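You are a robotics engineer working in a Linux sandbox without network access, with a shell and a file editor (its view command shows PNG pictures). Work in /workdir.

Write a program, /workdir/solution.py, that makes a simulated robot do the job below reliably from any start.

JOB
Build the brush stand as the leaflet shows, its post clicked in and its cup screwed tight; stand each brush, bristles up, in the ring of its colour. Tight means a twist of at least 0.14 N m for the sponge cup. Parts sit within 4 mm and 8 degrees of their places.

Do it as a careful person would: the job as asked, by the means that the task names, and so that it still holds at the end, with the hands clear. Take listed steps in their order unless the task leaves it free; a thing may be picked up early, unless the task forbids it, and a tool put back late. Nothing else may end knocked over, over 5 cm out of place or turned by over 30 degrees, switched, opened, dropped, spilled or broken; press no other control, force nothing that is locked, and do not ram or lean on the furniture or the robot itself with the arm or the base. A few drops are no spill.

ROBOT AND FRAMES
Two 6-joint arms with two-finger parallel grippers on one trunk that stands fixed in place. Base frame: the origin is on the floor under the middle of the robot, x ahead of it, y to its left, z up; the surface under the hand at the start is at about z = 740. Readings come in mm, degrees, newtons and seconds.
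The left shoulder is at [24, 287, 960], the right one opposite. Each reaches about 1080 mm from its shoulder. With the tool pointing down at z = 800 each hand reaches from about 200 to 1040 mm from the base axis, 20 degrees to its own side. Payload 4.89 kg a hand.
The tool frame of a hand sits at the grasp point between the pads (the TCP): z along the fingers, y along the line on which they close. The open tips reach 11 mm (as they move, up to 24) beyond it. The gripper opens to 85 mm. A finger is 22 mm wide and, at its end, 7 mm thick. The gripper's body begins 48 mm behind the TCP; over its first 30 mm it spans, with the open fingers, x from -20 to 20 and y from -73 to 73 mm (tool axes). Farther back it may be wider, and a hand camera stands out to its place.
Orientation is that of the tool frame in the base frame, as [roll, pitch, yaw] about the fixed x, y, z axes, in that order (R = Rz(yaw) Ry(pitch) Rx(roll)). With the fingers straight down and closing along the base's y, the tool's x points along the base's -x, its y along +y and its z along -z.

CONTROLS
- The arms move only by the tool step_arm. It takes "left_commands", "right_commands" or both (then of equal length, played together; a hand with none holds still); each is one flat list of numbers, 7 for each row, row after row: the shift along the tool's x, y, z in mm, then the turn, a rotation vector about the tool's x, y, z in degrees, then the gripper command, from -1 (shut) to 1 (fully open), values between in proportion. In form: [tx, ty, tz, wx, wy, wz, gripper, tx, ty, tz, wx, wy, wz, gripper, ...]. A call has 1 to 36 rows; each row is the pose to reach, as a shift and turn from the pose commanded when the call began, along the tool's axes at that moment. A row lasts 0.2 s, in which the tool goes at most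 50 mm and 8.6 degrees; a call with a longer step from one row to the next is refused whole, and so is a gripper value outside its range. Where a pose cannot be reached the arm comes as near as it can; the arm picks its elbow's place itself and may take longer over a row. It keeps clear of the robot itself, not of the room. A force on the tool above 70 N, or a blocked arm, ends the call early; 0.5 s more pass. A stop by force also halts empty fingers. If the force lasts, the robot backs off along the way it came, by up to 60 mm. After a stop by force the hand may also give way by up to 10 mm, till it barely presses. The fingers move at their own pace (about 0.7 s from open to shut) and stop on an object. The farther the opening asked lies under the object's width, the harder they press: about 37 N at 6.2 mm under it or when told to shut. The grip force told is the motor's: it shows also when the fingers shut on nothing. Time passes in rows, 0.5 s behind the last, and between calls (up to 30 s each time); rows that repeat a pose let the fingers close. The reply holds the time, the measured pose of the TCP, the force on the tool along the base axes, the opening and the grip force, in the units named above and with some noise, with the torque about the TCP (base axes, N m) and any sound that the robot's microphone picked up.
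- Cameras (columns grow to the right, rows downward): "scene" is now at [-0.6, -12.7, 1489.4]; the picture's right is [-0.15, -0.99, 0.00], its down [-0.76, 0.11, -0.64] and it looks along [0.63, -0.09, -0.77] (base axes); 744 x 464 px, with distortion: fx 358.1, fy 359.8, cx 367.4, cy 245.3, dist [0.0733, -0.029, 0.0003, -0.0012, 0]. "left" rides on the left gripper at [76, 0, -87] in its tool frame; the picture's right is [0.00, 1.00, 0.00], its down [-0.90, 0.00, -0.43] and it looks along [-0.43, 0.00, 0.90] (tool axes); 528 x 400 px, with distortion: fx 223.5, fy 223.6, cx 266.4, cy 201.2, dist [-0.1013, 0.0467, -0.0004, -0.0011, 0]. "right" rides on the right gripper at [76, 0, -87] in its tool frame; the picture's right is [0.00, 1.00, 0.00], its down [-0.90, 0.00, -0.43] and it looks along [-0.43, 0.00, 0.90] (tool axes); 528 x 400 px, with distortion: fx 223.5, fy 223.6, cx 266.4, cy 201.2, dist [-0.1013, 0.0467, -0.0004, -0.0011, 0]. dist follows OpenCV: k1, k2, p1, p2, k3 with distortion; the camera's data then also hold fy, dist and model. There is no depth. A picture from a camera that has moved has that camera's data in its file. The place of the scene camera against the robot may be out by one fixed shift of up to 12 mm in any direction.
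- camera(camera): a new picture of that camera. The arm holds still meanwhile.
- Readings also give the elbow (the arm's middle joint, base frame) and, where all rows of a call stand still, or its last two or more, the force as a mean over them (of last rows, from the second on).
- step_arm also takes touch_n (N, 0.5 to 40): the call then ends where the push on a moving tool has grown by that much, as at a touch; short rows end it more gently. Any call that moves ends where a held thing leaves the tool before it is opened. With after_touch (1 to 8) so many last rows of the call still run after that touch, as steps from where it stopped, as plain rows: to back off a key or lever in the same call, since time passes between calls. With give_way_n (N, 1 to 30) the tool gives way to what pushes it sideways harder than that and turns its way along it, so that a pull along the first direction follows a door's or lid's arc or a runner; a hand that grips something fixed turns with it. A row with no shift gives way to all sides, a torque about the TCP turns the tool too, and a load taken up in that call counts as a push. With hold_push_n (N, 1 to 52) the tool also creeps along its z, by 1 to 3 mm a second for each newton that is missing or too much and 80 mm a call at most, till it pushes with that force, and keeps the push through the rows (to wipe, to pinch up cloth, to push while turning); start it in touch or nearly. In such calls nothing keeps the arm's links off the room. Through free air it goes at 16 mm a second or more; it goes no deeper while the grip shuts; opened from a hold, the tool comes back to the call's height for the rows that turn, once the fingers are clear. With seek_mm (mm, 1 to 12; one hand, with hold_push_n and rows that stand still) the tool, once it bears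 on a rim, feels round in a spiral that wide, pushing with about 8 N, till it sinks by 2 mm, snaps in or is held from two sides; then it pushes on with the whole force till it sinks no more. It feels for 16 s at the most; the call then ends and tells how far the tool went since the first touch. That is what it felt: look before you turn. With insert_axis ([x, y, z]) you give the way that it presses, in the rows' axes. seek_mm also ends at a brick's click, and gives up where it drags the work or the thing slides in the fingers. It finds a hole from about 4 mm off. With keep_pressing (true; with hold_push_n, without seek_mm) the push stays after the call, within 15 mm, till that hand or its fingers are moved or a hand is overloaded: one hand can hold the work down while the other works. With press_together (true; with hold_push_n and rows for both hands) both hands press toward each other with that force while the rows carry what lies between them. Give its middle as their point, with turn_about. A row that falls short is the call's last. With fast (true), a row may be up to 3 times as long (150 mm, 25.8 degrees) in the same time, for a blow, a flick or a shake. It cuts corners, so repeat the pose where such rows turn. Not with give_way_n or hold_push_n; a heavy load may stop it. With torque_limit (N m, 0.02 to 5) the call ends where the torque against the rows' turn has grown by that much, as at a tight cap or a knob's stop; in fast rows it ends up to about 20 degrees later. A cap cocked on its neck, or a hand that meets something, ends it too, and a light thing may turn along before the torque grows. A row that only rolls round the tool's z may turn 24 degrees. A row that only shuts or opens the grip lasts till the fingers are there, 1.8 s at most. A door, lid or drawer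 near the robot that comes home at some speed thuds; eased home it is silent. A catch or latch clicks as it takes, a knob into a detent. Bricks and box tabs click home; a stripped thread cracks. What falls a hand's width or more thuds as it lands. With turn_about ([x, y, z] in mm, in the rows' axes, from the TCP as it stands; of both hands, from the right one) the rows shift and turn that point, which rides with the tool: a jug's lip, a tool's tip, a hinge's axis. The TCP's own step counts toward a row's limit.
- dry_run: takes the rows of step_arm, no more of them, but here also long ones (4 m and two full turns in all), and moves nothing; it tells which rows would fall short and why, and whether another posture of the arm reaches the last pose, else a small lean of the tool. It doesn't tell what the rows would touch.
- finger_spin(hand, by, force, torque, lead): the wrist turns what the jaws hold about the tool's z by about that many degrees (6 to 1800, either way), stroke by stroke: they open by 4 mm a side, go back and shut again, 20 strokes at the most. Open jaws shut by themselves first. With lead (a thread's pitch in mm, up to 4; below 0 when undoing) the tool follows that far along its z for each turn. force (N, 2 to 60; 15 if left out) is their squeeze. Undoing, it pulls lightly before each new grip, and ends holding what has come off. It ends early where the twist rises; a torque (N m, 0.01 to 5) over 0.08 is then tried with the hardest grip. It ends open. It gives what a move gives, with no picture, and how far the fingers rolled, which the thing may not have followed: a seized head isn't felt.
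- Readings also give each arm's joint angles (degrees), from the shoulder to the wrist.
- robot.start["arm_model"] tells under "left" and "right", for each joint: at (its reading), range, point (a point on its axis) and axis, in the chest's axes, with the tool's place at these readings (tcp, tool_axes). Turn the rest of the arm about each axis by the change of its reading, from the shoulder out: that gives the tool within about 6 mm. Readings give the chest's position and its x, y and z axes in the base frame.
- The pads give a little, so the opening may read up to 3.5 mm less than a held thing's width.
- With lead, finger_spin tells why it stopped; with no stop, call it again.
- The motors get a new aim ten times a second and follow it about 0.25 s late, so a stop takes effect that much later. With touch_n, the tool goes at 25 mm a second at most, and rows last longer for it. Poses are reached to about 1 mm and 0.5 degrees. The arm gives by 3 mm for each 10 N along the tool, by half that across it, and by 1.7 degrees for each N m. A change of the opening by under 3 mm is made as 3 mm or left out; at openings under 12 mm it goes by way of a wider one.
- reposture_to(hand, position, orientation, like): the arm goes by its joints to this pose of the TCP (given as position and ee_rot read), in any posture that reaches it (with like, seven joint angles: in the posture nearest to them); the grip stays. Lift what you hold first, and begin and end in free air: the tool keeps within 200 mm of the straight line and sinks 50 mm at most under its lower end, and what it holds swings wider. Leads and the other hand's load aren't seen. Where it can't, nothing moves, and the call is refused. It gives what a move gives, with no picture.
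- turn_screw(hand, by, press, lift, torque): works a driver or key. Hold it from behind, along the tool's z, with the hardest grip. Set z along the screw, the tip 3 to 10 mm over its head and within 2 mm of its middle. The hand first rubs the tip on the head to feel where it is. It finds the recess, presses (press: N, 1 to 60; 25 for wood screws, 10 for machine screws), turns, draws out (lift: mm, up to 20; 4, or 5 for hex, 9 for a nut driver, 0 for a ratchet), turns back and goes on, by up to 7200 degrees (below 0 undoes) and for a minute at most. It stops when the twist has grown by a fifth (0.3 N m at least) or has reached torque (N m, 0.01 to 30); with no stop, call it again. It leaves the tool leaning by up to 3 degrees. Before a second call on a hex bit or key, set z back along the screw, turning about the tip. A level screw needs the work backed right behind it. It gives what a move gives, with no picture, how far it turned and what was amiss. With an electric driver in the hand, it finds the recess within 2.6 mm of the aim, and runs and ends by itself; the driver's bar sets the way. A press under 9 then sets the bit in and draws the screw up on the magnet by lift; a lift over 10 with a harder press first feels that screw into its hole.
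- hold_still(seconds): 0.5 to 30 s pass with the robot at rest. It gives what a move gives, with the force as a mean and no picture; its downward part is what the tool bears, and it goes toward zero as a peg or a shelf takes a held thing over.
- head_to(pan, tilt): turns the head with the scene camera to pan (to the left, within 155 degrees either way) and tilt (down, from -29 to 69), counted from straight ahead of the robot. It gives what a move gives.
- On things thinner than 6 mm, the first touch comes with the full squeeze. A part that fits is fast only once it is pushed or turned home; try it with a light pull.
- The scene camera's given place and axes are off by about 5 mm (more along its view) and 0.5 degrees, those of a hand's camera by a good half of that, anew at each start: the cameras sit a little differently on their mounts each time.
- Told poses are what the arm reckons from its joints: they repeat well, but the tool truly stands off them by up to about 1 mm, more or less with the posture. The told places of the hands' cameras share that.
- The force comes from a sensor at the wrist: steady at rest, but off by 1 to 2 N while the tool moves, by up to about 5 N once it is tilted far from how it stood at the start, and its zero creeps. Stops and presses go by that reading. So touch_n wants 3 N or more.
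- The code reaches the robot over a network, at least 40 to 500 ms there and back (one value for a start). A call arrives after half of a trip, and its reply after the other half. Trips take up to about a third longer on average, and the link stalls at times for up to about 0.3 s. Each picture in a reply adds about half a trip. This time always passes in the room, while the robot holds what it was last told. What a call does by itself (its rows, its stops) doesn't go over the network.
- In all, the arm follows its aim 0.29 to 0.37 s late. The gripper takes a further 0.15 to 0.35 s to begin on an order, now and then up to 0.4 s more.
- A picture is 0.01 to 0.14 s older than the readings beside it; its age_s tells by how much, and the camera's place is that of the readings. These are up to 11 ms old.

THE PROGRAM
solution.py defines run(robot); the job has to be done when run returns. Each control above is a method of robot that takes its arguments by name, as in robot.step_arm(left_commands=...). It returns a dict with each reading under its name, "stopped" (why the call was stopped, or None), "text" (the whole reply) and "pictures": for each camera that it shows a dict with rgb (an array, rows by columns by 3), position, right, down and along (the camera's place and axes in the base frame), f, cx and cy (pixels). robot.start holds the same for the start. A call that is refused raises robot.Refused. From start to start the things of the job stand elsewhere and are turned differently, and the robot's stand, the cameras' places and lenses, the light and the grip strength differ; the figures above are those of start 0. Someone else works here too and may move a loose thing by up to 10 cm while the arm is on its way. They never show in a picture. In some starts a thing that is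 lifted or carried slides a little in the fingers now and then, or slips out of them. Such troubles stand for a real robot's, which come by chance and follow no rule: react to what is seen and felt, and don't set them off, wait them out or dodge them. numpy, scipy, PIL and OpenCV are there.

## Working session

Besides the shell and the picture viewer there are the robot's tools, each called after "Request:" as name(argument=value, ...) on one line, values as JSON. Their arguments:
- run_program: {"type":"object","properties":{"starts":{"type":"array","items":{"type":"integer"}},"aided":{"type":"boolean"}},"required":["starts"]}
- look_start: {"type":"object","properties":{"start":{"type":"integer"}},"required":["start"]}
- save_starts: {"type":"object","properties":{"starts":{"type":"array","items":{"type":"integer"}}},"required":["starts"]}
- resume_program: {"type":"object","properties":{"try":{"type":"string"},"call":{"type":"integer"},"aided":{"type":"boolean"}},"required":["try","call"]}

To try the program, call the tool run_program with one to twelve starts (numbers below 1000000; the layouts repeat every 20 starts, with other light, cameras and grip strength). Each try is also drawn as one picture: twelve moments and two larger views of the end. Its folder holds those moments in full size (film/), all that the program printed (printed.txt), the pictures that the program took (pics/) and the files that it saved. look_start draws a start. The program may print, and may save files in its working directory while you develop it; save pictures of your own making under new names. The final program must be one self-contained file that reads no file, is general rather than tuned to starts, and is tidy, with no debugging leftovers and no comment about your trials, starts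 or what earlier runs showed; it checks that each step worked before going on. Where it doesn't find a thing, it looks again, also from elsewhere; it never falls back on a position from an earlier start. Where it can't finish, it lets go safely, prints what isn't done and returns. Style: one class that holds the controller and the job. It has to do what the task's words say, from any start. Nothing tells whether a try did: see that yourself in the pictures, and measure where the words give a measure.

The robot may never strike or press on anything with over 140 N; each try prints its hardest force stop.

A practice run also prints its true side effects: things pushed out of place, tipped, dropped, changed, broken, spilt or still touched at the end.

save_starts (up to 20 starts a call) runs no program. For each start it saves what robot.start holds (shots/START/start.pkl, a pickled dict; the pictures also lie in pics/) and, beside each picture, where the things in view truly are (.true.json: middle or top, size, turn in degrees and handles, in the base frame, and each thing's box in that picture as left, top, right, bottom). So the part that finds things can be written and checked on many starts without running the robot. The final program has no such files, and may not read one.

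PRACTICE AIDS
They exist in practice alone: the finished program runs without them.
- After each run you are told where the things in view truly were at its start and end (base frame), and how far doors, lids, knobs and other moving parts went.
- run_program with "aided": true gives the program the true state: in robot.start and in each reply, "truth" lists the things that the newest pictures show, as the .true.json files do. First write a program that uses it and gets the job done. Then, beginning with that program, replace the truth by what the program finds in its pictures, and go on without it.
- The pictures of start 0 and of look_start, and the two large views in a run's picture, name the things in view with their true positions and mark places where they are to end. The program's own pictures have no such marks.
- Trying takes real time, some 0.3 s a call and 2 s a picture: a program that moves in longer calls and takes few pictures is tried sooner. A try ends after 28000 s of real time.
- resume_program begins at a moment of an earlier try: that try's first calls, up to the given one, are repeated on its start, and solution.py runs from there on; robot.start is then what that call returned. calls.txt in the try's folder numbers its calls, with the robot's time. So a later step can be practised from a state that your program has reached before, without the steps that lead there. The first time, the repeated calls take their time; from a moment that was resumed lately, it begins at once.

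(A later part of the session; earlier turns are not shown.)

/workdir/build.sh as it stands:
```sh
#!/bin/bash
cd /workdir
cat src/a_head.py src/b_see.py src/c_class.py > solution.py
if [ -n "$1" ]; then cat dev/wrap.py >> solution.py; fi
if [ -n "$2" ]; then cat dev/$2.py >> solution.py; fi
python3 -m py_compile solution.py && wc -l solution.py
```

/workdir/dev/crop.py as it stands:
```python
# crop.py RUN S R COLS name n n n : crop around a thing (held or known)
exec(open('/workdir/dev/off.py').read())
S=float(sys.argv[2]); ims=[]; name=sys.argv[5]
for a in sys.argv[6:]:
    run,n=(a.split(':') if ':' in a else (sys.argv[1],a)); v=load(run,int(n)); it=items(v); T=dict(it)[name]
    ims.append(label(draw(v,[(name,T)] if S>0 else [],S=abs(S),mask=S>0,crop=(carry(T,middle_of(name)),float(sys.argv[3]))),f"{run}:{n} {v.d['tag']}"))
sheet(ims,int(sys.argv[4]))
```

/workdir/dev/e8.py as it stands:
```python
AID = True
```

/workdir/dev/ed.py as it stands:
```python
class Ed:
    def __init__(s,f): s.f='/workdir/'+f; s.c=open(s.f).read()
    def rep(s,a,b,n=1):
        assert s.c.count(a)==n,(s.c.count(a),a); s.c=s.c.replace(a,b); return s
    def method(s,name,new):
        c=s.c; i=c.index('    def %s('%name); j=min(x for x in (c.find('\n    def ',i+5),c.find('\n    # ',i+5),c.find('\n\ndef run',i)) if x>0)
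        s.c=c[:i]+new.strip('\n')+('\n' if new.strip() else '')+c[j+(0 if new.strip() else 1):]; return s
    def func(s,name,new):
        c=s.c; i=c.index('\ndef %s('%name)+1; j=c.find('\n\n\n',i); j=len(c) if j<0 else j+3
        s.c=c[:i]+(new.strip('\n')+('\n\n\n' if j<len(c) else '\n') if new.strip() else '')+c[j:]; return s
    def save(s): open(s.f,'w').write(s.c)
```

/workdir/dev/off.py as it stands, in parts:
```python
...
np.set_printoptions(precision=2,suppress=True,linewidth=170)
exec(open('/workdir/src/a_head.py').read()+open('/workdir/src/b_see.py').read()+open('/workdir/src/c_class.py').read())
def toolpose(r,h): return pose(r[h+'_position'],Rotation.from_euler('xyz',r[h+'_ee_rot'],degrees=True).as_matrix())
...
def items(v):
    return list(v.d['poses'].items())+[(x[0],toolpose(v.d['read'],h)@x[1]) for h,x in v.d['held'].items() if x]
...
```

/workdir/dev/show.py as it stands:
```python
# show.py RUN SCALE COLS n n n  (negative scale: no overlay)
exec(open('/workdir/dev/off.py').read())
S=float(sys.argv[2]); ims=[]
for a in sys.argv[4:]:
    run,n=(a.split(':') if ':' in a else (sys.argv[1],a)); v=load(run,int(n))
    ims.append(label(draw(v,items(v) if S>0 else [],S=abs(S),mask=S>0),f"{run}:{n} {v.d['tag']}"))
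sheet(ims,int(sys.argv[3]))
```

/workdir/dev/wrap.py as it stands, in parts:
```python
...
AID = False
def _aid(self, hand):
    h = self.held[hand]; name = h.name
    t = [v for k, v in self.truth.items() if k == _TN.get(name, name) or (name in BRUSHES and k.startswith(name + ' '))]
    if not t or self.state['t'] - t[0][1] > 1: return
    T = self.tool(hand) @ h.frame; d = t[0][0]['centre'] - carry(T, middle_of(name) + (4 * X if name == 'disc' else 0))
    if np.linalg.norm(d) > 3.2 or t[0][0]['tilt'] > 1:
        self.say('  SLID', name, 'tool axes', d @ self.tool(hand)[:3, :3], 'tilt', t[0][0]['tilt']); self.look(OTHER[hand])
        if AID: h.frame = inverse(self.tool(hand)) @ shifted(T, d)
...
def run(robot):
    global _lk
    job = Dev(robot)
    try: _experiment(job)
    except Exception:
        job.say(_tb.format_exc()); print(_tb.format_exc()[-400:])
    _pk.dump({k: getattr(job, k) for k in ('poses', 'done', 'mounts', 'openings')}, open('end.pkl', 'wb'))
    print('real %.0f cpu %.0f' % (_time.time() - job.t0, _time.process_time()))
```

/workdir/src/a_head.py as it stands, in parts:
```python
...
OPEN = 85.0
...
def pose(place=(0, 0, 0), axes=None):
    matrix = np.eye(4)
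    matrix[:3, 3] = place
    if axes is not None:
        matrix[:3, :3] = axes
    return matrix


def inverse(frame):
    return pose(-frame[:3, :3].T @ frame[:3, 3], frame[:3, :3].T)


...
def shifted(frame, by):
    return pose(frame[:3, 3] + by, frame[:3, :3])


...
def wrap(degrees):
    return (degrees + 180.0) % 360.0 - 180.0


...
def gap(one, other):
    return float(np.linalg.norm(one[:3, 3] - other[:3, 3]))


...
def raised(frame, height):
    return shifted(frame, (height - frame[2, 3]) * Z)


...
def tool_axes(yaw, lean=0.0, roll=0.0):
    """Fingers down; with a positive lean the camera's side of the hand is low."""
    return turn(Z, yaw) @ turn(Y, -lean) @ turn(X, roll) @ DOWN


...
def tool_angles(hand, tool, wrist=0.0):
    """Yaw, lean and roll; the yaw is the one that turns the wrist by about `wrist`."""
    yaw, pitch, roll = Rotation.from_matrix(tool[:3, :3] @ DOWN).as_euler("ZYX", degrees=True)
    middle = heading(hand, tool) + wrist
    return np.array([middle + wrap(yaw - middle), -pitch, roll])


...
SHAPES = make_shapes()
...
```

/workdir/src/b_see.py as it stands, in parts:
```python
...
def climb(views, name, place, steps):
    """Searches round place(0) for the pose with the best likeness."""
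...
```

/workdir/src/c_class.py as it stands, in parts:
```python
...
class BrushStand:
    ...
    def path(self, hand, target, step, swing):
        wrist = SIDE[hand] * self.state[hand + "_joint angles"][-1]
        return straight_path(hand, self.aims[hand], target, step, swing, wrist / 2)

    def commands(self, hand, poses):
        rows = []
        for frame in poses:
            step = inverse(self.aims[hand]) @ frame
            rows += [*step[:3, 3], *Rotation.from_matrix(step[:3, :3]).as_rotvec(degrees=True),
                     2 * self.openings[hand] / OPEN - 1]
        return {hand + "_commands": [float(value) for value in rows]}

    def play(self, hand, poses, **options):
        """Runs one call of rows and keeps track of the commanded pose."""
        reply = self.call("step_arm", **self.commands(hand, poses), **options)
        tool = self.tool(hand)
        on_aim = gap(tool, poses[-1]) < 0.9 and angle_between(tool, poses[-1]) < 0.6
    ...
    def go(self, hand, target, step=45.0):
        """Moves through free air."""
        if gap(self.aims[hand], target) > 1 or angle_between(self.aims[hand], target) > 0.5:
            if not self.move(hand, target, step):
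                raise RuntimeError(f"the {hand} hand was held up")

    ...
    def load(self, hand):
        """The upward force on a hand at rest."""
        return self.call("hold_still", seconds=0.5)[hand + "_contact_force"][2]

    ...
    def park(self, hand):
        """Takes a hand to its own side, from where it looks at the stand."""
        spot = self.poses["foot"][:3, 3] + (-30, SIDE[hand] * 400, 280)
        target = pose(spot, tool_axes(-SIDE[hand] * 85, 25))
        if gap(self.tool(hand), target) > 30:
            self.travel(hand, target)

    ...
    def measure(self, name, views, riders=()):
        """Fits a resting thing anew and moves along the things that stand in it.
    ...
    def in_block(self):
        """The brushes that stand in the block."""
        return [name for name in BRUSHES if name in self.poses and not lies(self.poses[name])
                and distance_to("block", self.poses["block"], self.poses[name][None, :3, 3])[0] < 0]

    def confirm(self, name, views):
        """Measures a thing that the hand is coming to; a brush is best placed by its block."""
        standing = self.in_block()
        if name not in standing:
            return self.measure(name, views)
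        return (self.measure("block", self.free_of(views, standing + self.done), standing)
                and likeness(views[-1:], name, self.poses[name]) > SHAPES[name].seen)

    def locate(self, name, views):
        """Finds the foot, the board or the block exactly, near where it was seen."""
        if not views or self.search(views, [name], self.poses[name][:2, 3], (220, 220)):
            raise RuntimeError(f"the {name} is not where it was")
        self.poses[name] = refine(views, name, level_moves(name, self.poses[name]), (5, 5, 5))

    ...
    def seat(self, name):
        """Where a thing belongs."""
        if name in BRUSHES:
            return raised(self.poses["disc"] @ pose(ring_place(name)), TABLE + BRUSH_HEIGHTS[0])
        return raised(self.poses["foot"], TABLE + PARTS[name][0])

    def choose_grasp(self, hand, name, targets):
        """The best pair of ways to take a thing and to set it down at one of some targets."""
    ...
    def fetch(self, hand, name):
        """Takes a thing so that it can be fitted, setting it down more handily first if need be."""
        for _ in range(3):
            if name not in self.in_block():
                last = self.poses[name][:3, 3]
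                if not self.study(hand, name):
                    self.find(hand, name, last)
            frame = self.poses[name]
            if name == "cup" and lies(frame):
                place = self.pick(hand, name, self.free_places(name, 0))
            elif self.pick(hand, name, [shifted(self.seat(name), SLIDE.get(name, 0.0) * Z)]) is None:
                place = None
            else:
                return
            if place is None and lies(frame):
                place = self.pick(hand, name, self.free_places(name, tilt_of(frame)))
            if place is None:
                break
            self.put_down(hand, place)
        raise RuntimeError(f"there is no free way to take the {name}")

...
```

```bash
cd /workdir && python3 - <<'E'
import pickle
e=pickle.load(open('/workdir/runs/017_start17/end.pkl','rb'))
open('/workdir/dev/e10.py','w').write('''
def _experiment(job):
    h='right'; job.h=h
    job.poses={k:np.array(v) for k,v in %r.items()}
    job.park('left'); job.go(h,pose((549.7,-23,1000),tool_axes(135,35)))
    inner=job.robot.dry_run; seen=[]
    def can(hand,*ts):
        above=raised(ts[0],max(job.aims[h][2,3],ts[0][2,3]))
        ps=job.path(h,above,250,60)+list(ts)
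        t=job.robot.dry_run(**job.commands(h,ps))['text']
        if len(seen)<8: print(ts[-1][:3,3],tool_angles(h,ts[-1]),len(ps),t[:200],file=job.lf)
        seen.append(1); return 'fall short' not in t
    job.can_reach=can
    job.choose_grasp(h,'yellow',[job.seat('yellow')])
'''%{k:v.round(4).tolist() for k,v in e['poses'].items()})
E
./build.sh dev e10
```

```text
1356 solution.py
```

Request:
run_program(starts=[17], aided=true)

```text
start 17: the program ran to its end; ended at 17 s after 71 calls; force stops 0; side effects: none; picture: runs/019_start17/film.png
truly, at the start (base frame, mm): black sleeve middle [416.0, 207.0, 774.0], turned 176.0 degrees; guide disc middle [528.0, 290.0, 766.0], turned -90.0 degrees; gold sleeve middle [406.0, 272.0, 776.0], turned -67.0 degrees; blending egg middle [295.0, 208.0, 758.0], turned 75.0 degrees; pink powder brush middle [553.0, -171.0, 832.0], turned -85.0 degrees; teal crease brush middle [398.0, -123.0, 820.0], turned -85.0 degrees; red blush brush middle [473.0, -117.0, 828.0], turned -85.0 degrees; yellow shadow brush middle [408.0, -243.0, 818.0], turned -85.0 degrees; purple buffing brush middle [483.0, -237.0, 826.0], turned -85.0 degrees; green brow brush middle [478.0, -177.0, 816.0], turned -85.0 degrees; blue contour brush middle [558.0, -231.0, 828.0], turned -85.0 degrees; orange smudge brush middle [403.0, -183.0, 816.0], turned -85.0 degrees; white highlight brush middle [548.0, -111.0, 830.0], turned -85.0 degrees; gold post middle [423.0, 368.0, 805.0], turned -90.0 degrees; sponge cup middle [342.0, 388.0, 769.0], turned 108.0 degrees; parts board middle [476.0, 290.0, 748.0], turned -90.0 degrees
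truly, at the end (base frame, mm): black sleeve middle [416.0, 207.0, 774.0], turned 176.0 degrees; guide disc middle [528.0, 290.0, 766.0], turned -90.0 degrees; gold sleeve middle [406.0, 272.0, 776.0], turned -67.0 degrees; blending egg middle [295.0, 208.0, 758.0], turned 75.0 degrees; pink powder brush middle [553.0, -171.0, 832.0], turned -85.0 degrees; teal crease brush middle [398.0, -123.0, 820.0], turned -85.0 degrees; red blush brush middle [473.0, -117.0, 828.0], turned -85.0 degrees; yellow shadow brush middle [408.0, -243.0, 818.0], turned -85.0 degrees; purple buffing brush middle [483.0, -237.0, 826.0], turned -85.0 degrees; green brow brush middle [478.0, -177.0, 816.0], turned -85.0 degrees; blue contour brush middle [558.0, -231.0, 828.0], turned -85.0 degrees; orange smudge brush middle [403.0, -183.0, 816.0], turned -85.0 degrees; white highlight brush middle [548.0, -111.0, 830.0], turned -85.0 degrees; gold post middle [423.0, 368.0, 805.0], turned -90.0 degrees; sponge cup middle [342.0, 388.0, 769.0], turned 108.0 degrees; brush stand leaflet middle [747.0, 44.0, 873.0], turned -85.0 degrees
real 13 cpu 3
```

```bash
cd /workdir && cat runs/019_start17/log.txt | cut -c1-260
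```

```text
   3.6  . step l [ 441.2  447.7 1025.8] [-85.1  25.    0.3] F [1.3 0.  1.3] g 85.3 0.1   
   4.9  . step l [ 441.1  447.7 1020.4] [-85.   24.9   0.2] F [0.6 0.2 1.7] g 85.3 0.1   
   8.1  . step r [ 538.7  -93.9 1032.7] [81.7 21.2 -0. ] F [ 0.1  0.1 -0.7] g 85.3 0.0   
  10.6  . step r [549.5 -22.8 999.2] [135.   35.1   0.2] F [ 1.   0.4 -0.4] g 85.3 0.1   
  10.6  > choose_grasp right yellow
[ 396.9 -247.6  841.6] [15.1 45.   0. ] 7 right hand would fall short: row 6, 7 (row 6: the arm would meet the robot's body; short by 104.0 mm and 0.0 degrees; another posture of the arm reaches the last pose)
[ 397.9 -250.2  841.6] [30.1 45.   0. ] 6 right hand would fall short: row 5, 6 (row 5: the arm would meet the robot's body; short by 104.0 mm and 0.0 degrees; another posture of the arm reaches the last pose)
[ 396.5 -244.9  841.6] [ 0.1 45.   0. ] 7 right hand would fall short: row 6, 7 (row 6: the arm would meet the robot's body; short by 76.0 mm and 0.0 degrees; no clear posture reaches the last pose from here; it does with the tool turned by [
[ 399.6 -252.4  841.6] [45.1 45.   0. ] 6 right hand would fall short: row 5, 6 (row 5: the arm would meet the robot's body; short by 74.0 mm and 0.0 degrees; another posture of the arm reaches the last pose)
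[ 401.8 -254.   841.6] [60.1 45.   0. ] 6 right hand would fall short: row 5, 6 (row 5: the arm would meet the robot's body; short by 5.0 mm and 0.0 degrees; no clear posture reaches the last pose from here; it does with the tool turned by [-
[ 404.4 -255.1  841.6] [75.1 45.   0. ] 6 every row is in reach
[514.8  96.8 841.6] [-75.  45.   0.] 8 right hand would fall short: row 4, 5, 6, 7, 8 (row 4: joint 6 at its end (1 is at the shoulder); short by 9.0 mm and 97.0 degrees; another posture of the arm reaches the last pose)
[ 398.8 -247.1  843.3] [15.1 35.   0. ] 6 right hand would fall short: row 5, 6 (row 5: the arm would meet the robot's body; short by 42.0 mm and 0.0 degrees; no clear posture reaches the last pose from here; it does with the tool turned by [
  10.6     []
  10.6  < choose_grasp  cpu 2.6
```

```bash
cd /workdir && cat > /tmp/p2.py <<'E'
exec(open('/workdir/dev/ed.py').read())
c=Ed('src/c_class.py')
c.method('commands','''
    def commands(self, hand, poses):
        rows, last = [], np.zeros(3)
        for frame in poses:
            step = inverse(self.aims[hand]) @ frame
            swing = Rotation.from_matrix(step[:3, :3]).as_rotvec(degrees=True)
            if np.linalg.norm(swing - last) > 180:
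                swing *= 1 - 360 / np.linalg.norm(swing)
            rows += [*step[:3, 3], *swing, 2 * self.openings[hand] / OPEN - 1]
            last = swing
        return {hand + "_commands": [float(value) for value in rows]}
''')
c.method('confirm','''
    def confirm(self, name, views):
        """Measures a thing that the hand is coming to. How far away a standing brush is,
        its block tells better than its outline."""
        if name not in self.in_block():
            return self.measure(name, views)
        frame, across = self.poses[name], views[-1].frame[:3, 0] * (1, 1, 0)
        score, near = climb(views[-1:], name, lambda by: shifted(frame, by * across), (2,))
        if score < SHAPES[name].seen or gap(near, frame) > 4:
            return False
        self.poses[name] = near
        return True
''')
c.rep('''            if name not in self.in_block():
                last = self.poses[name][:3, 3]''','''            if name not in self.in_block():
                last = self.poses[name][:3, 3]''')
c.save()
w=Ed('dev/wrap.py')
w.rep("t[0][0]['tilt'] > 1:","2 < t[0][0]['tilt'] < 178:")
w.save()
E
python3 /tmp/p2.py
cat > dev/sum.sh <<'E'
#!/bin/bash
# sum.sh RUN : one compact line per start
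for d in /workdir/runs/$1_start*; do echo -n "${d##*start}: "; grep -E "held \[|SLID|! install|heard|Error|'seek_mm'" $d/log.txt | grep -v "! \(pick\|fetch\|insert\|find\|check\)" | sed -e 's/  */ /g' -e 's/^ \([0-9]*\)\.[0-9] held \[[^]]*\] \[[^]]*\] \([a-z]*\)[a-z ]*\[.*| err \[ *\([^]]*\)\] yaw.*tilt \([0-9]*\).*/\2(\3 t\4)/' -e 's/\. step.*heard:/HEARD/' -e 's/\. step.*seek_mm.*/SEEK/' -e 's/! install RuntimeError//' -e 's/ t0)/)/' | grep -v "HEARD snap" | awk -F'[( )]' '/^[a-z]*\(/{if (($2*$2+$3*$3+$4*$4)<4.9 && $5!~/t[2-9]|t[0-9][0-9]/) next} {print}' | cut -c1-90 | tr '\n' ';'; echo; done
E
chmod +x dev/sum.sh; dev/sum.sh 017; grep -A22 "> study left black" runs/017_start8/log.txt | grep view | awk '{printf $4" "}'; grep -A40 "> pick left black" runs/017_start8/log.txt | grep view | awk '{printf $4" "}'
```

```text
17:  408.4 ('the egg left the fingers');egg(0.3 -0.4 -0.4 t4); 513.7 SLID egg tool axes [ 0. 0.2 -0.6] tilt 4; 600.6 ('there is no free way to take the yellow'); 608.7 ('there is no free way to take the yellow'); 616.7 ('there is no free way to take the yellow'); raise RuntimeError(name);RuntimeError: yellow;
22: purple(1.1 -2.1 -0.6); 642.0 ('the pink is not where it was'); 651.0 ('the pink has moved'); 657.2 ('the pink is not where it was'); raise RuntimeError(name);RuntimeError: pink;
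23: egg(0.1 -0.7 -0.3 t4); 474.5 SLID egg tool axes [ 0.4 0.6 -0.3] tilt 4; 722.3 ('the pink is not where it was'); 729.6 ('the pink is not where it was'); 737.4 ('the pink has moved'); raise RuntimeError(name);RuntimeError: pink;
8: black(-0.8 -0.2 1.4 t179); 213.2 SLID black sleeve tool axes [0.5 0.6 1.4] tilt 179; 240.9 SEEK; 324.2 SEEK;yellow(-1.4 2.4 -0.5);teal(-2.8 0.5 0.  t1); 868.5 ('the pink has moved'); 878.6 ('the pink has moved'); 893.6 ('the pink is not where it was'); raise RuntimeError(name);RuntimeError: pink;
21 22 23 27 28 29 30 24 25 26 27 28 29 30 31 32 33 34 35 
```

```bash
cd /workdir && awk '/> install left black/{f=1} /> install left disc/{exit} f' runs/017_start8/log.txt | grep -E "step|view|\[\(np|held|score" | sed -e 's/  */ /g' -e 's/stopped in row [0-9]* (left hand)://' | cut -c1-135 | tail -32; python3 dev/crop.py 017_start8 -4 45 5 "black sleeve" 21 22 23 27 28 29 30 31 32 33 2>&1 | tail -1
```

```text
 185.2 * view 29 left
 185.2 [(np.float64(0.21), array([ -0.1, -45.3, -0. ]), 51), (np.float64(0.14), array([-29.9, 45. , 0. ]), 51)]
 192.3 . step l [687.5 302. 903.9] [ -0.4 -45.3 -0.2] F [-1.1 -0.3 0.3] g 51.2 0.0 
 194.2 . step l [688.8 301.9 828.9] [ -0.4 -45.3 -0.2] F [-1. 0.1 0.6] g 50.9 0.0 
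 194.2 * view 30 left
 197.7 . step l [663.8 302.1 804.6] [ -0.4 -45.3 -0.2] F [-0.7 -0.6 0.4] g 51.2 0.1 {'touch_n': 5} 
 197.7 * view 31 left
 200.9 . step l [642.4 302.2 783.4] [ -0.4 -45.3 -0.2] F [-0.9 -0.9 0.3] g 50.9 0.1 {'touch_n': 5} 
 200.9 * view 32 left
 203.6 . step l [642.4 302.1 783.5] [ 0. -45.3 0.1] F [-0.4 -0.7 0.7] g 26.2 26.5 
 205.9 . step l [642.5 302.2 799.7] [ 0. -45.3 0.1] F [-0.9 -1.3 -0.6] g 26.2 26.5 {'touch_n': 5} 
 208.1 . step l [642.4 301.8 936.6] [ 0. -45.5 0.1] F [-0.4 -1.2 -1. ] g 26.2 26.9 
 211.6 . step l [660.3 39.4 936.4] [-26.7 34.7 0. ] F [-0.8 0.3 0.2] g 26.2 27.2 
 213.2 . step l [661.2 6.2 937. ] [-29.7 44.8 -0.2] F [-1.1 0.3 0. ] g 26.2 26.5 
 213.2 * view 33 left
 213.2 * view 34 left
 213.2 held [22.5 0. 40.6] [-40.6 -0. -40.5] black sleeve [672.2 -0.2 910.4] yaw -29.5 tilt 0.3 | err [-0.8 -0.2 1.4] yaw 108.0 tilt 17
 213.2 * view 35 right
 217.2 . step l [661.4 5.4 921. ] [-29.7 44.8 -0.2] F [-1.3 -0.5 0.9] g 26.2 26.5 
 218.8 . step l [660.5 4.3 918.8] [-29.7 44.8 -0.2] F [-1.3 0.2 0.7] g 26.2 26.9 
 220.5 . step l [661.5 4.8 917.4] [-29.7 44.8 -0.2] F [-1.5 -0.2 0.8] g 26.2 26.4 
 222.7 . step l [661.4 5.1 897.2] [-29.7 44.7 -0.2] F [-1. -0.6 0.2] g 26.2 26.6 {'touch_n': 4}  TOUCH 
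 224.6 . step l [660.9 5.6 895.5] [-29.7 44.7 -0.2] F [-2.1 -0.1 0.1] g 26.2 26.7 {'touch_n': 6}  TOUCH 
 227.8 . step l [660.8 5.9 878.3] [-30.3 44.7 -0. ] F [-1.7 0. -0.2] g 26.2 26.5 {'touch_n': 6}  TOUCH 
 240.9 . step l [660.8 6.4 816.7] [-30.2 44.8 0. ] F [-5.7 3. 3.8] g 26.2 26.9 {'hold_push_n': 8, 'seek_mm': 4} 
 244.0 . step l [660.9 6.4 816.2] [-30.2 44.8 -0.1] F [-5.3 2.9 2.2] g 26.2 27.0 
 247.4 . step l [661.1 6.2 827.3] [-30.2 44.6 0. ] F [-4.9 2.4 -1.3] g 26.2 27.1 {'touch_n': 4} 
 249.7 . step l [661. 6.3 827.7] [-30.3 44.8 -0. ] F [-1.9 -0.6 0.3] g 51.5 0.1 
 252.0 . step l [621.9 27.8 873.3] [-30.3 44.8 -0. ] F [-1.4 -0.3 0.7] g 51.5 0.0 
 252.0 * view 36 left
 252.0 score 0.84
 252.0 * view 37 left
```

View /workdir/pics/a.png

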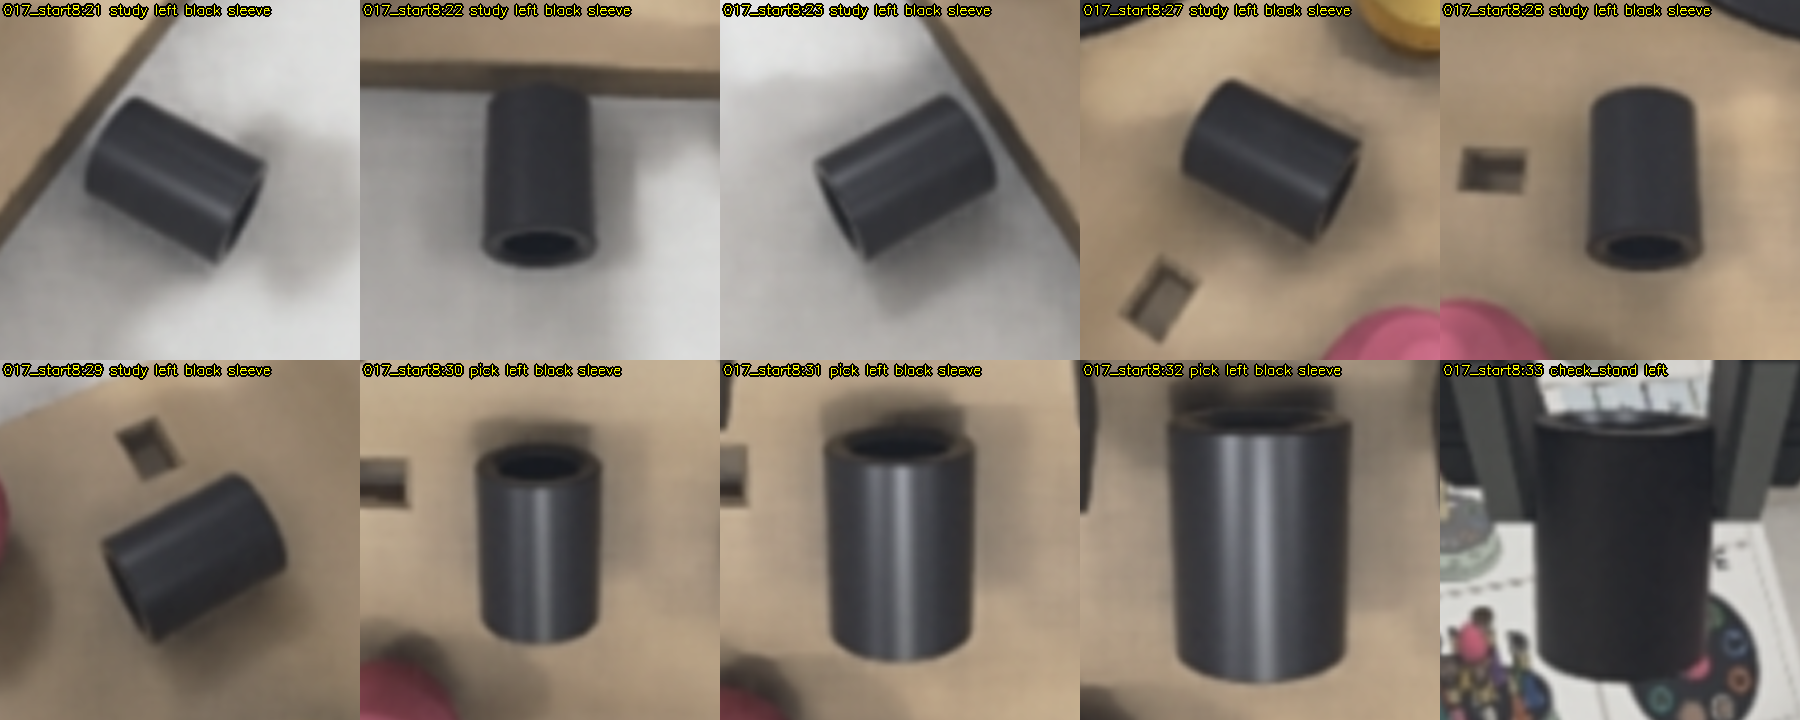

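```bash
cd /workdir && sed -i "s/print(_tb.format_exc()\[-400:\])/print(_tb.format_exc()[-90:])/" dev/wrap.py && ./build.sh dev e8
```

```text
1350 solution.py
```

Request:
run_program(starts=[105,106,107,109,110,111,113,117], aided=true)

```text
start 105: the program ran to its end; ended at 602 s after 297 calls; force stops 0; side effects: none; picture: runs/020_start105/film.png
truly, at the start (base frame, mm): black sleeve middle [437.0, 69.0, 774.0], turned 94.0 degrees; guide disc middle [593.0, 247.0, 766.0], turned -14.0 degrees; gold sleeve middle [397.0, 218.0, 776.0], turned -23.0 degrees; blending egg middle [495.0, 58.0, 783.0], turned -53.0 degrees; pink powder brush middle [590.0, -348.0, 832.0], turned -95.0 degrees; teal crease brush middle [445.0, -276.0, 820.0], turned -95.0 degrees; red blush brush middle [520.0, -282.0, 828.0], turned -95.0 degrees; yellow shadow brush middle [435.0, -396.0, 818.0], turned -95.0 degrees; purple buffing brush middle [510.0, -402.0, 826.0], turned -95.0 degrees; green brow brush middle [515.0, -342.0, 816.0], turned -95.0 degrees; blue contour brush middle [585.0, -408.0, 828.0], turned -95.0 degrees; orange smudge brush middle [440.0, -336.0, 816.0], turned -95.0 degrees; white highlight brush middle [595.0, -289.0, 830.0], turned -95.0 degrees; gold post middle [455.0, 206.0, 805.0], turned -81.0 degrees; sponge cup middle [439.0, 119.0, 769.0], turned -81.0 degrees; brush block middle [515.0, -343.0, 758.0], turned -95.0 degrees
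truly, at the end (base frame, mm): black sleeve middle [523.0, -100.0, 780.0], turned 128.0 degrees; guide disc middle [526.0, -100.0, 808.0], turned -90.0 degrees; gold sleeve middle [522.0, -99.0, 838.0], turned -53.0 degrees; blending egg middle [522.0, -100.0, 905.0], turned -68.0 degrees; pink powder brush middle [590.0, -348.0, 832.0], turned -95.0 degrees; teal crease brush middle [445.0, -276.0, 820.0], turned -95.0 degrees; red blush brush middle [520.0, -282.0, 828.0], turned -95.0 degrees; yellow shadow brush middle [435.0, -396.0, 818.0], turned -95.0 degrees; purple buffing brush middle [583.0, -99.0, 826.0], turned -51.0 degrees; green brow brush middle [515.0, -342.0, 816.0], turned -95.0 degrees; blue contour brush middle [585.0, -408.0, 828.0], turned -95.0 degrees; orange smudge brush middle [440.0, -336.0, 816.0], turned -95.0 degrees; white highlight brush middle [595.0, -289.0, 830.0], turned -95.0 degrees; sponge cup middle [522.0, -100.0, 872.0], turned -161.0 degrees; brush block middle [515.0, -343.0, 758.0], turned -95.0 degrees; marble foot middle [526.0, -100.0, 751.0], turned -90.0 degrees
the green is not where it was; trying again
the green is not where it was; trying again
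the green is not where it was; trying again

  File "solution.py", line 1264, in run
    raise RuntimeError(name)
RuntimeError: green

real 341 cpu 31

start 106: the program ran to its end; ended at 714 s after 426 calls; force stops 0; side effects: none; picture: runs/020_start106/film.png
truly, at the start (base frame, mm): black sleeve middle [456.0, 168.0, 774.0], turned 132.0 degrees; guide disc middle [623.0, 108.0, 766.0], turned -84.0 degrees; gold sleeve middle [438.0, 88.0, 776.0], turned -113.0 degrees; blending egg middle [465.0, 20.0, 783.0], turned -84.0 degrees; pink powder brush middle [642.0, -376.0, 832.0], turned -88.0 degrees; teal crease brush middle [490.0, -321.0, 820.0], turned -88.0 degrees; red blush brush middle [565.0, -318.0, 828.0], turned -88.0 degrees; yellow shadow brush middle [494.0, -441.0, 818.0], turned -88.0 degrees; purple buffing brush middle [569.0, -438.0, 826.0], turned -88.0 degrees; green brow brush middle [567.0, -378.0, 816.0], turned -88.0 degrees; blue contour brush middle [644.0, -436.0, 828.0], turned -88.0 degrees; orange smudge brush middle [492.0, -381.0, 816.0], turned -88.0 degrees; white highlight brush middle [640.0, -316.0, 830.0], turned -88.0 degrees; gold post middle [510.0, 174.0, 805.0], turned -84.0 degrees; sponge cup middle [489.0, 88.0, 769.0], turned -84.0 degrees; brush block middle [567.0, -379.0, 758.0], turned -88.0 degrees
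truly, at the end (base frame, mm): guide disc middle [576.0, -149.0, 808.0], turned -90.0 degrees; gold sleeve middle [572.0, -149.0, 838.0], turned -143.0 degrees; blending egg middle [571.0, -149.0, 904.0], turned -100.0 degrees; pink powder brush middle [516.0, -129.0, 832.0], turned -58.0 degrees; teal crease brush middle [542.0, -97.0, 820.0], turned -73.0 degrees; red blush brush middle [583.0, -90.0, 828.0], turned -42.0 degrees; yellow shadow brush middle [619.0, -111.0, 818.0], turned 166.0 degrees; purple buffing brush middle [632.0, -149.0, 826.0], turned -59.0 degrees; green brow brush middle [618.0, -189.0, 816.0], turned -43.0 degrees; blue contour brush middle [644.0, -436.0, 828.0], turned -88.0 degrees; orange smudge brush middle [492.0, -381.0, 816.0], turned -88.0 degrees; white highlight brush middle [640.0, -316.0, 830.0], turned -88.0 degrees; sponge cup middle [572.0, -149.0, 872.0], turned 151.0 degrees; marble foot middle [576.0, -149.0, 751.0], turned -90.0 degrees; parts board middle [571.0, 102.0, 748.0], turned -84.0 degrees; brush block middle [567.0, -379.0, 758.0], turned -88.0 degrees
the disc is not where it was; trying again
the stand is not where it was; trying again
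lf.poses[name]) for name in names]
                     ~~~~~~~~~~^^^^^^
KeyError: 'pink'

real 432 cpu 46

start 107: the program ran to its end; ended at 453 s after 283 calls; force stops 0; side effects: none; picture: runs/020_start107/film.png
truly, at the start (base frame, mm): black sleeve middle [486.0, 382.0, 774.0], turned -45.0 degrees; guide disc middle [674.0, 319.0, 766.0], turned -81.0 degrees; gold sleeve middle [578.0, 233.0, 776.0], turned -81.0 degrees; blending egg middle [520.0, 224.0, 783.0], turned -81.0 degrees; pink powder brush middle [693.0, -213.0, 832.0], turned -104.0 degrees; teal crease brush middle [561.0, -119.0, 820.0], turned -104.0 degrees; red blush brush middle [634.0, -137.0, 828.0], turned -104.0 degrees; yellow shadow brush middle [533.0, -236.0, 818.0], turned -104.0 degrees; purple buffing brush middle [606.0, -254.0, 826.0], turned -104.0 degrees; green brow brush middle [620.0, -196.0, 816.0], turned -104.0 degrees; blue contour brush middle [679.0, -272.0, 828.0], turned -104.0 degrees; orange smudge brush middle [547.0, -178.0, 816.0], turned -104.0 degrees; white highlight brush middle [707.0, -155.0, 830.0], turned -104.0 degrees; gold post middle [558.0, 380.0, 805.0], turned -81.0 degrees; sponge cup middle [488.0, 315.0, 769.0], turned 125.0 degrees; parts board middle [623.0, 311.0, 748.0], turned -81.0 degrees
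truly, at the end (base frame, mm): black sleeve middle [621.0, 50.0, 780.0], turned -103.0 degrees; guide disc middle [626.0, 50.0, 808.0], turned -90.0 degrees; gold sleeve middle [622.0, 50.0, 838.0], turned -96.0 degrees; blending egg middle [520.0, 224.0, 783.0], turned -81.0 degrees; pink powder brush middle [693.0, -213.0, 832.0], turned -104.0 degrees; teal crease brush middle [561.0, -119.0, 820.0], turned -104.0 degrees; red blush brush middle [634.0, -137.0, 828.0], turned -104.0 degrees; yellow shadow brush middle [533.0, -236.0, 818.0], turned -104.0 degrees; purple buffing brush middle [606.0, -254.0, 826.0], turned -104.0 degrees; green brow brush middle [620.0, -196.0, 816.0], turned -104.0 degrees; blue contour brush middle [679.0, -272.0, 828.0], turned -104.0 degrees; orange smudge brush middle [547.0, -178.0, 816.0], turned -104.0 degrees; white highlight brush middle [707.0, -155.0, 830.0], turned -104.0 degrees; sponge cup middle [488.0, 315.0, 769.0], turned 125.0 degrees; brush block middle [620.0, -196.0, 758.0], turned -104.0 degrees; marble foot middle [626.0, 50.0, 751.0], turned -90.0 degrees
the gold sleeve is not seen in its place; trying again
there is no free way to take the gold sleeve; trying again
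there is no free way to take the gold sleeve; trying again
e "solution.py", line 1264, in run
    raise RuntimeError(name)
RuntimeError: gold sleeve

real 234 cpu 24

start 109: the program ran to its end; ended at 623 s after 339 calls; force stops 0; side effects: none; picture: runs/020_start109/film.png
truly, at the start (base frame, mm): black sleeve middle [414.0, 255.0, 774.0], turned 85.0 degrees; guide disc middle [589.0, 195.0, 766.0], turned -88.0 degrees; gold sleeve middle [369.0, 232.0, 754.0], turned 81.0 degrees; blending egg middle [424.0, 120.0, 783.0], turned -88.0 degrees; pink powder brush middle [563.0, -288.0, 832.0], turned -90.0 degrees; teal crease brush middle [414.0, -227.0, 820.0], turned -90.0 degrees; red blush brush middle [489.0, -228.0, 828.0], turned -90.0 degrees; yellow shadow brush middle [413.0, -347.0, 818.0], turned -90.0 degrees; purple buffing brush middle [488.0, -348.0, 826.0], turned -90.0 degrees; green brow brush middle [488.0, -288.0, 816.0], turned -90.0 degrees; blue contour brush middle [563.0, -348.0, 828.0], turned -90.0 degrees; orange smudge brush middle [413.0, -287.0, 816.0], turned -90.0 degrees; white highlight brush middle [564.0, -228.0, 830.0], turned -90.0 degrees; gold post middle [481.0, 270.0, 805.0], turned -88.0 degrees; sponge cup middle [454.0, 186.0, 769.0], turned -88.0 degrees; brush block middle [488.0, -288.0, 758.0], turned -90.0 degrees
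truly, at the end (base frame, mm): guide disc middle [527.0, -48.0, 808.0], turned -89.0 degrees; gold sleeve middle [523.0, -49.0, 838.0], turned -57.0 degrees; blending egg middle [523.0, -48.0, 905.0], turned -86.0 degrees; pink powder brush middle [563.0, -288.0, 832.0], turned -90.0 degrees; teal crease brush middle [414.0, -227.0, 820.0], turned -90.0 degrees; red blush brush middle [489.0, -228.0, 828.0], turned -90.0 degrees; yellow shadow brush middle [413.0, -347.0, 818.0], turned -90.0 degrees; purple buffing brush middle [583.0, -48.0, 826.0], turned -59.0 degrees; green brow brush middle [488.0, -288.0, 816.0], turned -90.0 degrees; blue contour brush middle [563.0, -348.0, 828.0], turned -90.0 degrees; orange smudge brush middle [413.0, -287.0, 816.0], turned -90.0 degrees; white highlight brush middle [564.0, -228.0, 830.0], turned -90.0 degrees; sponge cup middle [522.0, -49.0, 872.0], turned -173.0 degrees; brush block middle [488.0, -288.0, 758.0], turned -90.0 degrees; parts board middle [537.0, 194.0, 748.0], turned -88.0 degrees; marble foot middle [526.0, -49.0, 751.0], turned -90.0 degrees
the green is not where it was; trying again
the green is not where it was; trying again
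the green is not where it was; trying again

  File "solution.py", line 1264, in run
    raise RuntimeError(name)
RuntimeError: green

real 378 cpu 35

start 110: the program ran to its end; ended at 620 s after 338 calls; force stops 0; side effects: none; picture: runs/020_start110/film.png
truly, at the start (base frame, mm): black sleeve middle [435.0, 218.0, 774.0], turned -16.0 degrees; guide disc middle [581.0, 162.0, 766.0], turned -89.0 degrees; gold sleeve middle [473.0, 90.0, 776.0], turned -89.0 degrees; blending egg middle [334.0, 98.0, 757.0], turned -94.0 degrees; pink powder brush middle [584.0, -343.0, 832.0], turned -96.0 degrees; teal crease brush middle [441.0, -268.0, 820.0], turned -96.0 degrees; red blush brush middle [515.0, -275.0, 828.0], turned -96.0 degrees; yellow shadow brush middle [428.0, -387.0, 818.0], turned -96.0 degrees; purple buffing brush middle [503.0, -395.0, 826.0], turned -96.0 degrees; green brow brush middle [509.0, -335.0, 816.0], turned -96.0 degrees; blue contour brush middle [577.0, -403.0, 828.0], turned -96.0 degrees; orange smudge brush middle [434.0, -327.0, 816.0], turned -96.0 degrees; white highlight brush middle [590.0, -283.0, 830.0], turned -96.0 degrees; gold post middle [474.0, 238.0, 805.0], turned -89.0 degrees; sponge cup middle [446.0, 155.0, 769.0], turned -89.0 degrees; parts board middle [529.0, 161.0, 748.0], turned -89.0 degrees
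truly, at the end (base frame, mm): black sleeve middle [521.0, -100.0, 780.0], turned -2.0 degrees; guide disc middle [525.0, -100.0, 808.0], turned -90.0 degrees; gold sleeve middle [521.0, -100.0, 838.0], turned -90.0 degrees; blending egg middle [520.0, -101.0, 905.0], turned 47.0 degrees; pink powder brush middle [584.0, -343.0, 832.0], turned -96.0 degrees; teal crease brush middle [441.0, -268.0, 820.0], turned -96.0 degrees; red blush brush middle [515.0, -275.0, 828.0], turned -96.0 degrees; yellow shadow brush middle [428.0, -387.0, 818.0], turned -96.0 degrees; purple buffing brush middle [581.0, -100.0, 826.0], turned -56.0 degrees; green brow brush middle [509.0, -335.0, 816.0], turned -96.0 degrees; blue contour brush middle [577.0, -403.0, 828.0], turned -96.0 degrees; orange smudge brush middle [434.0, -327.0, 816.0], turned -96.0 degrees; white highlight brush middle [590.0, -283.0, 830.0], turned -96.0 degrees; sponge cup middle [521.0, -100.0, 872.0], turned -157.0 degrees; brush block middle [509.0, -335.0, 758.0], turned -96.0 degrees; marble foot middle [525.0, -100.0, 751.0], turned -90.0 degrees
the green is not where it was; trying again
the green is not where it was; trying again
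the green is not where it was; trying again

  File "solution.py", line 1264, in run
    raise RuntimeError(name)
RuntimeError: green

real 383 cpu 36

start 111: the program ran to its end; ended at 803 s after 497 calls; force stops 0; side effects: none; picture: runs/020_start111/film.png
truly, at the start (base frame, mm): black sleeve middle [609.0, 214.0, 774.0], turned -95.0 degrees; guide disc middle [728.0, 190.0, 766.0], turned -90.0 degrees; gold sleeve middle [586.0, 116.0, 776.0], turned 122.0 degrees; blending egg middle [553.0, 172.0, 783.0], turned 71.0 degrees; pink powder brush middle [717.0, -303.0, 832.0], turned -89.0 degrees; teal crease brush middle [566.0, -245.0, 820.0], turned -89.0 degrees; red blush brush middle [641.0, -244.0, 828.0], turned -89.0 degrees; yellow shadow brush middle [568.0, -365.0, 818.0], turned -89.0 degrees; purple buffing brush middle [643.0, -364.0, 826.0], turned -89.0 degrees; green brow brush middle [642.0, -304.0, 816.0], turned -89.0 degrees; blue contour brush middle [718.0, -363.0, 828.0], turned -89.0 degrees; orange smudge brush middle [567.0, -305.0, 816.0], turned -89.0 degrees; white highlight brush middle [716.0, -243.0, 830.0], turned -89.0 degrees; gold post middle [623.0, 268.0, 805.0], turned -90.0 degrees; sponge cup middle [551.0, 291.0, 769.0], turned 58.0 degrees; parts board middle [676.0, 190.0, 748.0], turned -90.0 degrees
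truly, at the end (base frame, mm): guide disc middle [676.0, -50.0, 808.0], turned -90.0 degrees; gold sleeve middle [672.0, -50.0, 838.0], turned 107.0 degrees; blending egg middle [672.0, -50.0, 905.0], turned 55.0 degrees; pink powder brush middle [616.0, -29.0, 832.0], turned -44.0 degrees; teal crease brush middle [642.0, 2.0, 820.0], turned -89.0 degrees; red blush brush middle [682.0, 8.0, 828.0], turned -44.0 degrees; yellow shadow brush middle [718.0, -12.0, 818.0], turned -164.0 degrees; purple buffing brush middle [732.0, -49.0, 826.0], turned -60.0 degrees; green brow brush middle [718.0, -89.0, 816.0], turned -59.0 degrees; blue contour brush middle [683.0, -109.0, 828.0], turned 1.0 degrees; orange smudge brush middle [641.0, -101.0, 816.0], turned 16.0 degrees; white highlight brush middle [616.0, -70.0, 830.0], turned 1.0 degrees; sponge cup middle [672.0, -50.0, 872.0], turned 17.0 degrees; brush block middle [642.0, -304.0, 758.0], turned -89.0 degrees; parts board middle [676.0, 190.0, 748.0], turned -90.0 degrees
the white is not where it was; trying again
the white is not where it was; trying again
real 479 cpu 54

start 113: the program ran to its end; ended at 804 s after 481 calls; force stops 0; side effects: none; picture: runs/020_start113/film.png
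truly, at the start (base frame, mm): black sleeve middle [483.0, 326.0, 754.0], turned 32.0 degrees; guide disc middle [678.0, 173.0, 766.0], turned -95.0 degrees; gold sleeve middle [564.0, 112.0, 776.0], turned -95.0 degrees; blending egg middle [506.0, 117.0, 783.0], turned -95.0 degrees; pink powder brush middle [668.0, -282.0, 832.0], turned -83.0 degrees; teal crease brush middle [512.0, -240.0, 820.0], turned -83.0 degrees; red blush brush middle [586.0, -232.0, 828.0], turned -83.0 degrees; yellow shadow brush middle [526.0, -360.0, 818.0], turned -83.0 degrees; purple buffing brush middle [600.0, -351.0, 826.0], turned -83.0 degrees; green brow brush middle [593.0, -291.0, 816.0], turned -83.0 degrees; blue contour brush middle [675.0, -342.0, 828.0], turned -83.0 degrees; orange smudge brush middle [519.0, -300.0, 816.0], turned -83.0 degrees; white highlight brush middle [661.0, -223.0, 830.0], turned -83.0 degrees; gold post middle [580.0, 259.0, 805.0], turned -95.0 degrees; sponge cup middle [543.0, 179.0, 769.0], turned -95.0 degrees; brush block middle [593.0, -291.0, 758.0], turned -83.0 degrees
truly, at the end (base frame, mm): guide disc middle [626.0, -50.0, 808.0], turned -90.0 degrees; gold sleeve middle [622.0, -50.0, 838.0], turned -95.0 degrees; blending egg middle [622.0, -51.0, 905.0], turned -109.0 degrees; pink powder brush middle [566.0, -30.0, 832.0], turned -38.0 degrees; teal crease brush middle [592.0, 2.0, 820.0], turned -87.0 degrees; red blush brush middle [631.0, 9.0, 828.0], turned -38.0 degrees; yellow shadow brush middle [668.0, -12.0, 818.0], turned 172.0 degrees; purple buffing brush middle [682.0, -50.0, 826.0], turned -55.0 degrees; green brow brush middle [668.0, -89.0, 816.0], turned -53.0 degrees; blue contour brush middle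 [632.0, -110.0, 828.0], turned 5.0 degrees; orange smudge brush middle [591.0, -103.0, 816.0], turned 19.0 degrees; white highlight brush middle [565.0, -71.0, 830.0], turned 5.0 degrees; sponge cup middle [621.0, -50.0, 872.0], turned -135.0 degrees; brush block middle [593.0, -292.0, 758.0], turned -83.0 degrees; parts board middle [626.0, 177.0, 748.0], turned -95.0 degrees
real 470 cpu 51

start 117: the program ran to its end; ended at 955 s after 563 calls; force stops 0; side effects: none; picture: runs/020_start117/film.png
truly, at the start (base frame, mm): black sleeve middle [416.0, 207.0, 774.0], turned 176.0 degrees; guide disc middle [528.0, 290.0, 766.0], turned -90.0 degrees; gold sleeve middle [406.0, 272.0, 776.0], turned -67.0 degrees; blending egg middle [295.0, 208.0, 758.0], turned 75.0 degrees; pink powder brush middle [553.0, -171.0, 832.0], turned -85.0 degrees; teal crease brush middle [399.0, -123.0, 820.0], turned -85.0 degrees; red blush brush middle [473.0, -117.0, 828.0], turned -85.0 degrees; yellow shadow brush middle [408.0, -243.0, 818.0], turned -85.0 degrees; purple buffing brush middle [483.0, -236.0, 826.0], turned -85.0 degrees; green brow brush middle [478.0, -177.0, 816.0], turned -85.0 degrees; blue contour brush middle [558.0, -230.0, 828.0], turned -85.0 degrees; orange smudge brush middle [403.0, -183.0, 816.0], turned -85.0 degrees; white highlight brush middle [548.0, -111.0, 830.0], turned -85.0 degrees; gold post middle [423.0, 368.0, 805.0], turned -90.0 degrees; sponge cup middle [342.0, 388.0, 769.0], turned 108.0 degrees; parts board middle [476.0, 290.0, 748.0], turned -90.0 degrees
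truly, at the end (base frame, mm): guide disc middle [475.0, 50.0, 808.0], turned -90.0 degrees; gold sleeve middle [471.0, 49.0, 838.0], turned -97.0 degrees; blending egg middle [470.0, 50.0, 905.0], turned -20.0 degrees; pink powder brush middle [415.0, 71.0, 832.0], turned -26.0 degrees; teal crease brush middle [441.0, 102.0, 820.0], turned -88.0 degrees; red blush brush middle [481.0, 109.0, 828.0], turned 170.0 degrees; yellow shadow brush middle [517.0, 88.0, 818.0], turned 124.0 degrees; purple buffing brush middle [532.0, 50.0, 826.0], turned -60.0 degrees; green brow brush middle [516.0, 12.0, 816.0], turned -26.0 degrees; blue contour brush middle [481.0, -9.0, 828.0], turned 0.0 degrees; orange smudge brush middle [441.0, -2.0, 816.0], turned 14.0 degrees; white highlight brush middle [414.0, 30.0, 830.0], turned -17.0 degrees; sponge cup middle [471.0, 50.0, 872.0], turned 72.0 degrees; brush block middle [477.0, -177.0, 758.0], turned -85.0 degrees; parts board middle [476.0, 290.0, 748.0], turned -90.0 degrees
the cup left the fingers; trying again
real 547 cpu 56
```

```bash
cd /workdir && dev/sum.sh 020
```

```text
105:  576.2 ('the green is not where it was'); 587.6 ('the green is not where it was'); 598.9 ('the green is not where it was'); raise RuntimeError(name);RuntimeError: green;
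106:  164.1 ('the disc is not where it was'); 699.4 ('the stand is not where it was'); 713.4 ! study KeyError('pink'); 713.4 ! install KeyError('pink');KeyError: 'pink';
107:  307.0 ('the gold sleeve is not seen in its place'); 387.8 ('there is no free way to take the gold sleeve'); 449.3 ('there is no free way to take the gold sleeve'); raise RuntimeError(name);RuntimeError: gold sleeve;
109: cup(1.1 -0.5 5.  t2); 341.6 SLID cup tool axes [ 1.2 -0.1 5. ] tilt 2; 359.6 SEEK; 600.7 ('the green is not where it was'); 610.8 ('the green is not where it was'); 620.9 ('the green is not where it was'); raise RuntimeError(name);RuntimeError: green;
110:  262.9 SEEK;egg(-0.5 -0.2 -2.7 t3); 525.3 SLID egg tool axes [-2.2 0.4 -1.7] tilt 3; 597.5 ('the green is not where it was'); 607.5 ('the green is not where it was'); 617.6 ('the green is not where it was'); raise RuntimeError(name);RuntimeError: green;
111:  672.5 ('the white is not where it was'); 681.9 ('the white is not where it was');
113: black(-0.4 0.2 -0.1 t179);
117:  281.7 ('the cup left the fingers');egg(-1.2 -0.2 -2.3 t4); 554.9 SLID egg tool axes [-2.3 0.8 -1. ] tilt 4;blue(0.1 1. -4.2); 932.6 SLID blue tool axes [-2.3 0.1 -3.7] tilt 0;
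```

```bash
cd /workdir && cat > dev/lastview.sh <<'E'
#!/bin/bash
# lastview.sh RUN_start pattern : view number before each line that matches
awk -v p="$2" -v r=$1 '/\* view/{v=$4} $0~p{printf "%s:%s ", r, v}' /workdir/runs/$1/log.txt
E
chmod +x dev/lastview.sh; L="$(dev/lastview.sh 020_start105 '! install' | cut -d' ' -f1) $(dev/lastview.sh 020_start109 '! install'| cut -d' ' -f1) $(dev/lastview.sh 020_start111 '! install'| cut -d' ' -f1) $(dev/lastview.sh 020_start106 '! install.*stand') $(dev/lastview.sh 020_start107 '! install.*seen') $(dev/lastview.sh 020_start106 '! install.*disc')"; echo $L; python3 dev/show.py x 1.1 3 $L; grep -h "score" runs/020*/log.txt | awk '{print $3}' | sort -n | head -12 | tr '\n' ' '
```

```text
020_start105:80 020_start109:87 020_start111:115 020_start106:117 020_start107:49 020_start106:35
0.18 0.29 0.31 0.31 0.32 0.33 0.33 0.33 0.34 0.34 0.35 0.35 
```

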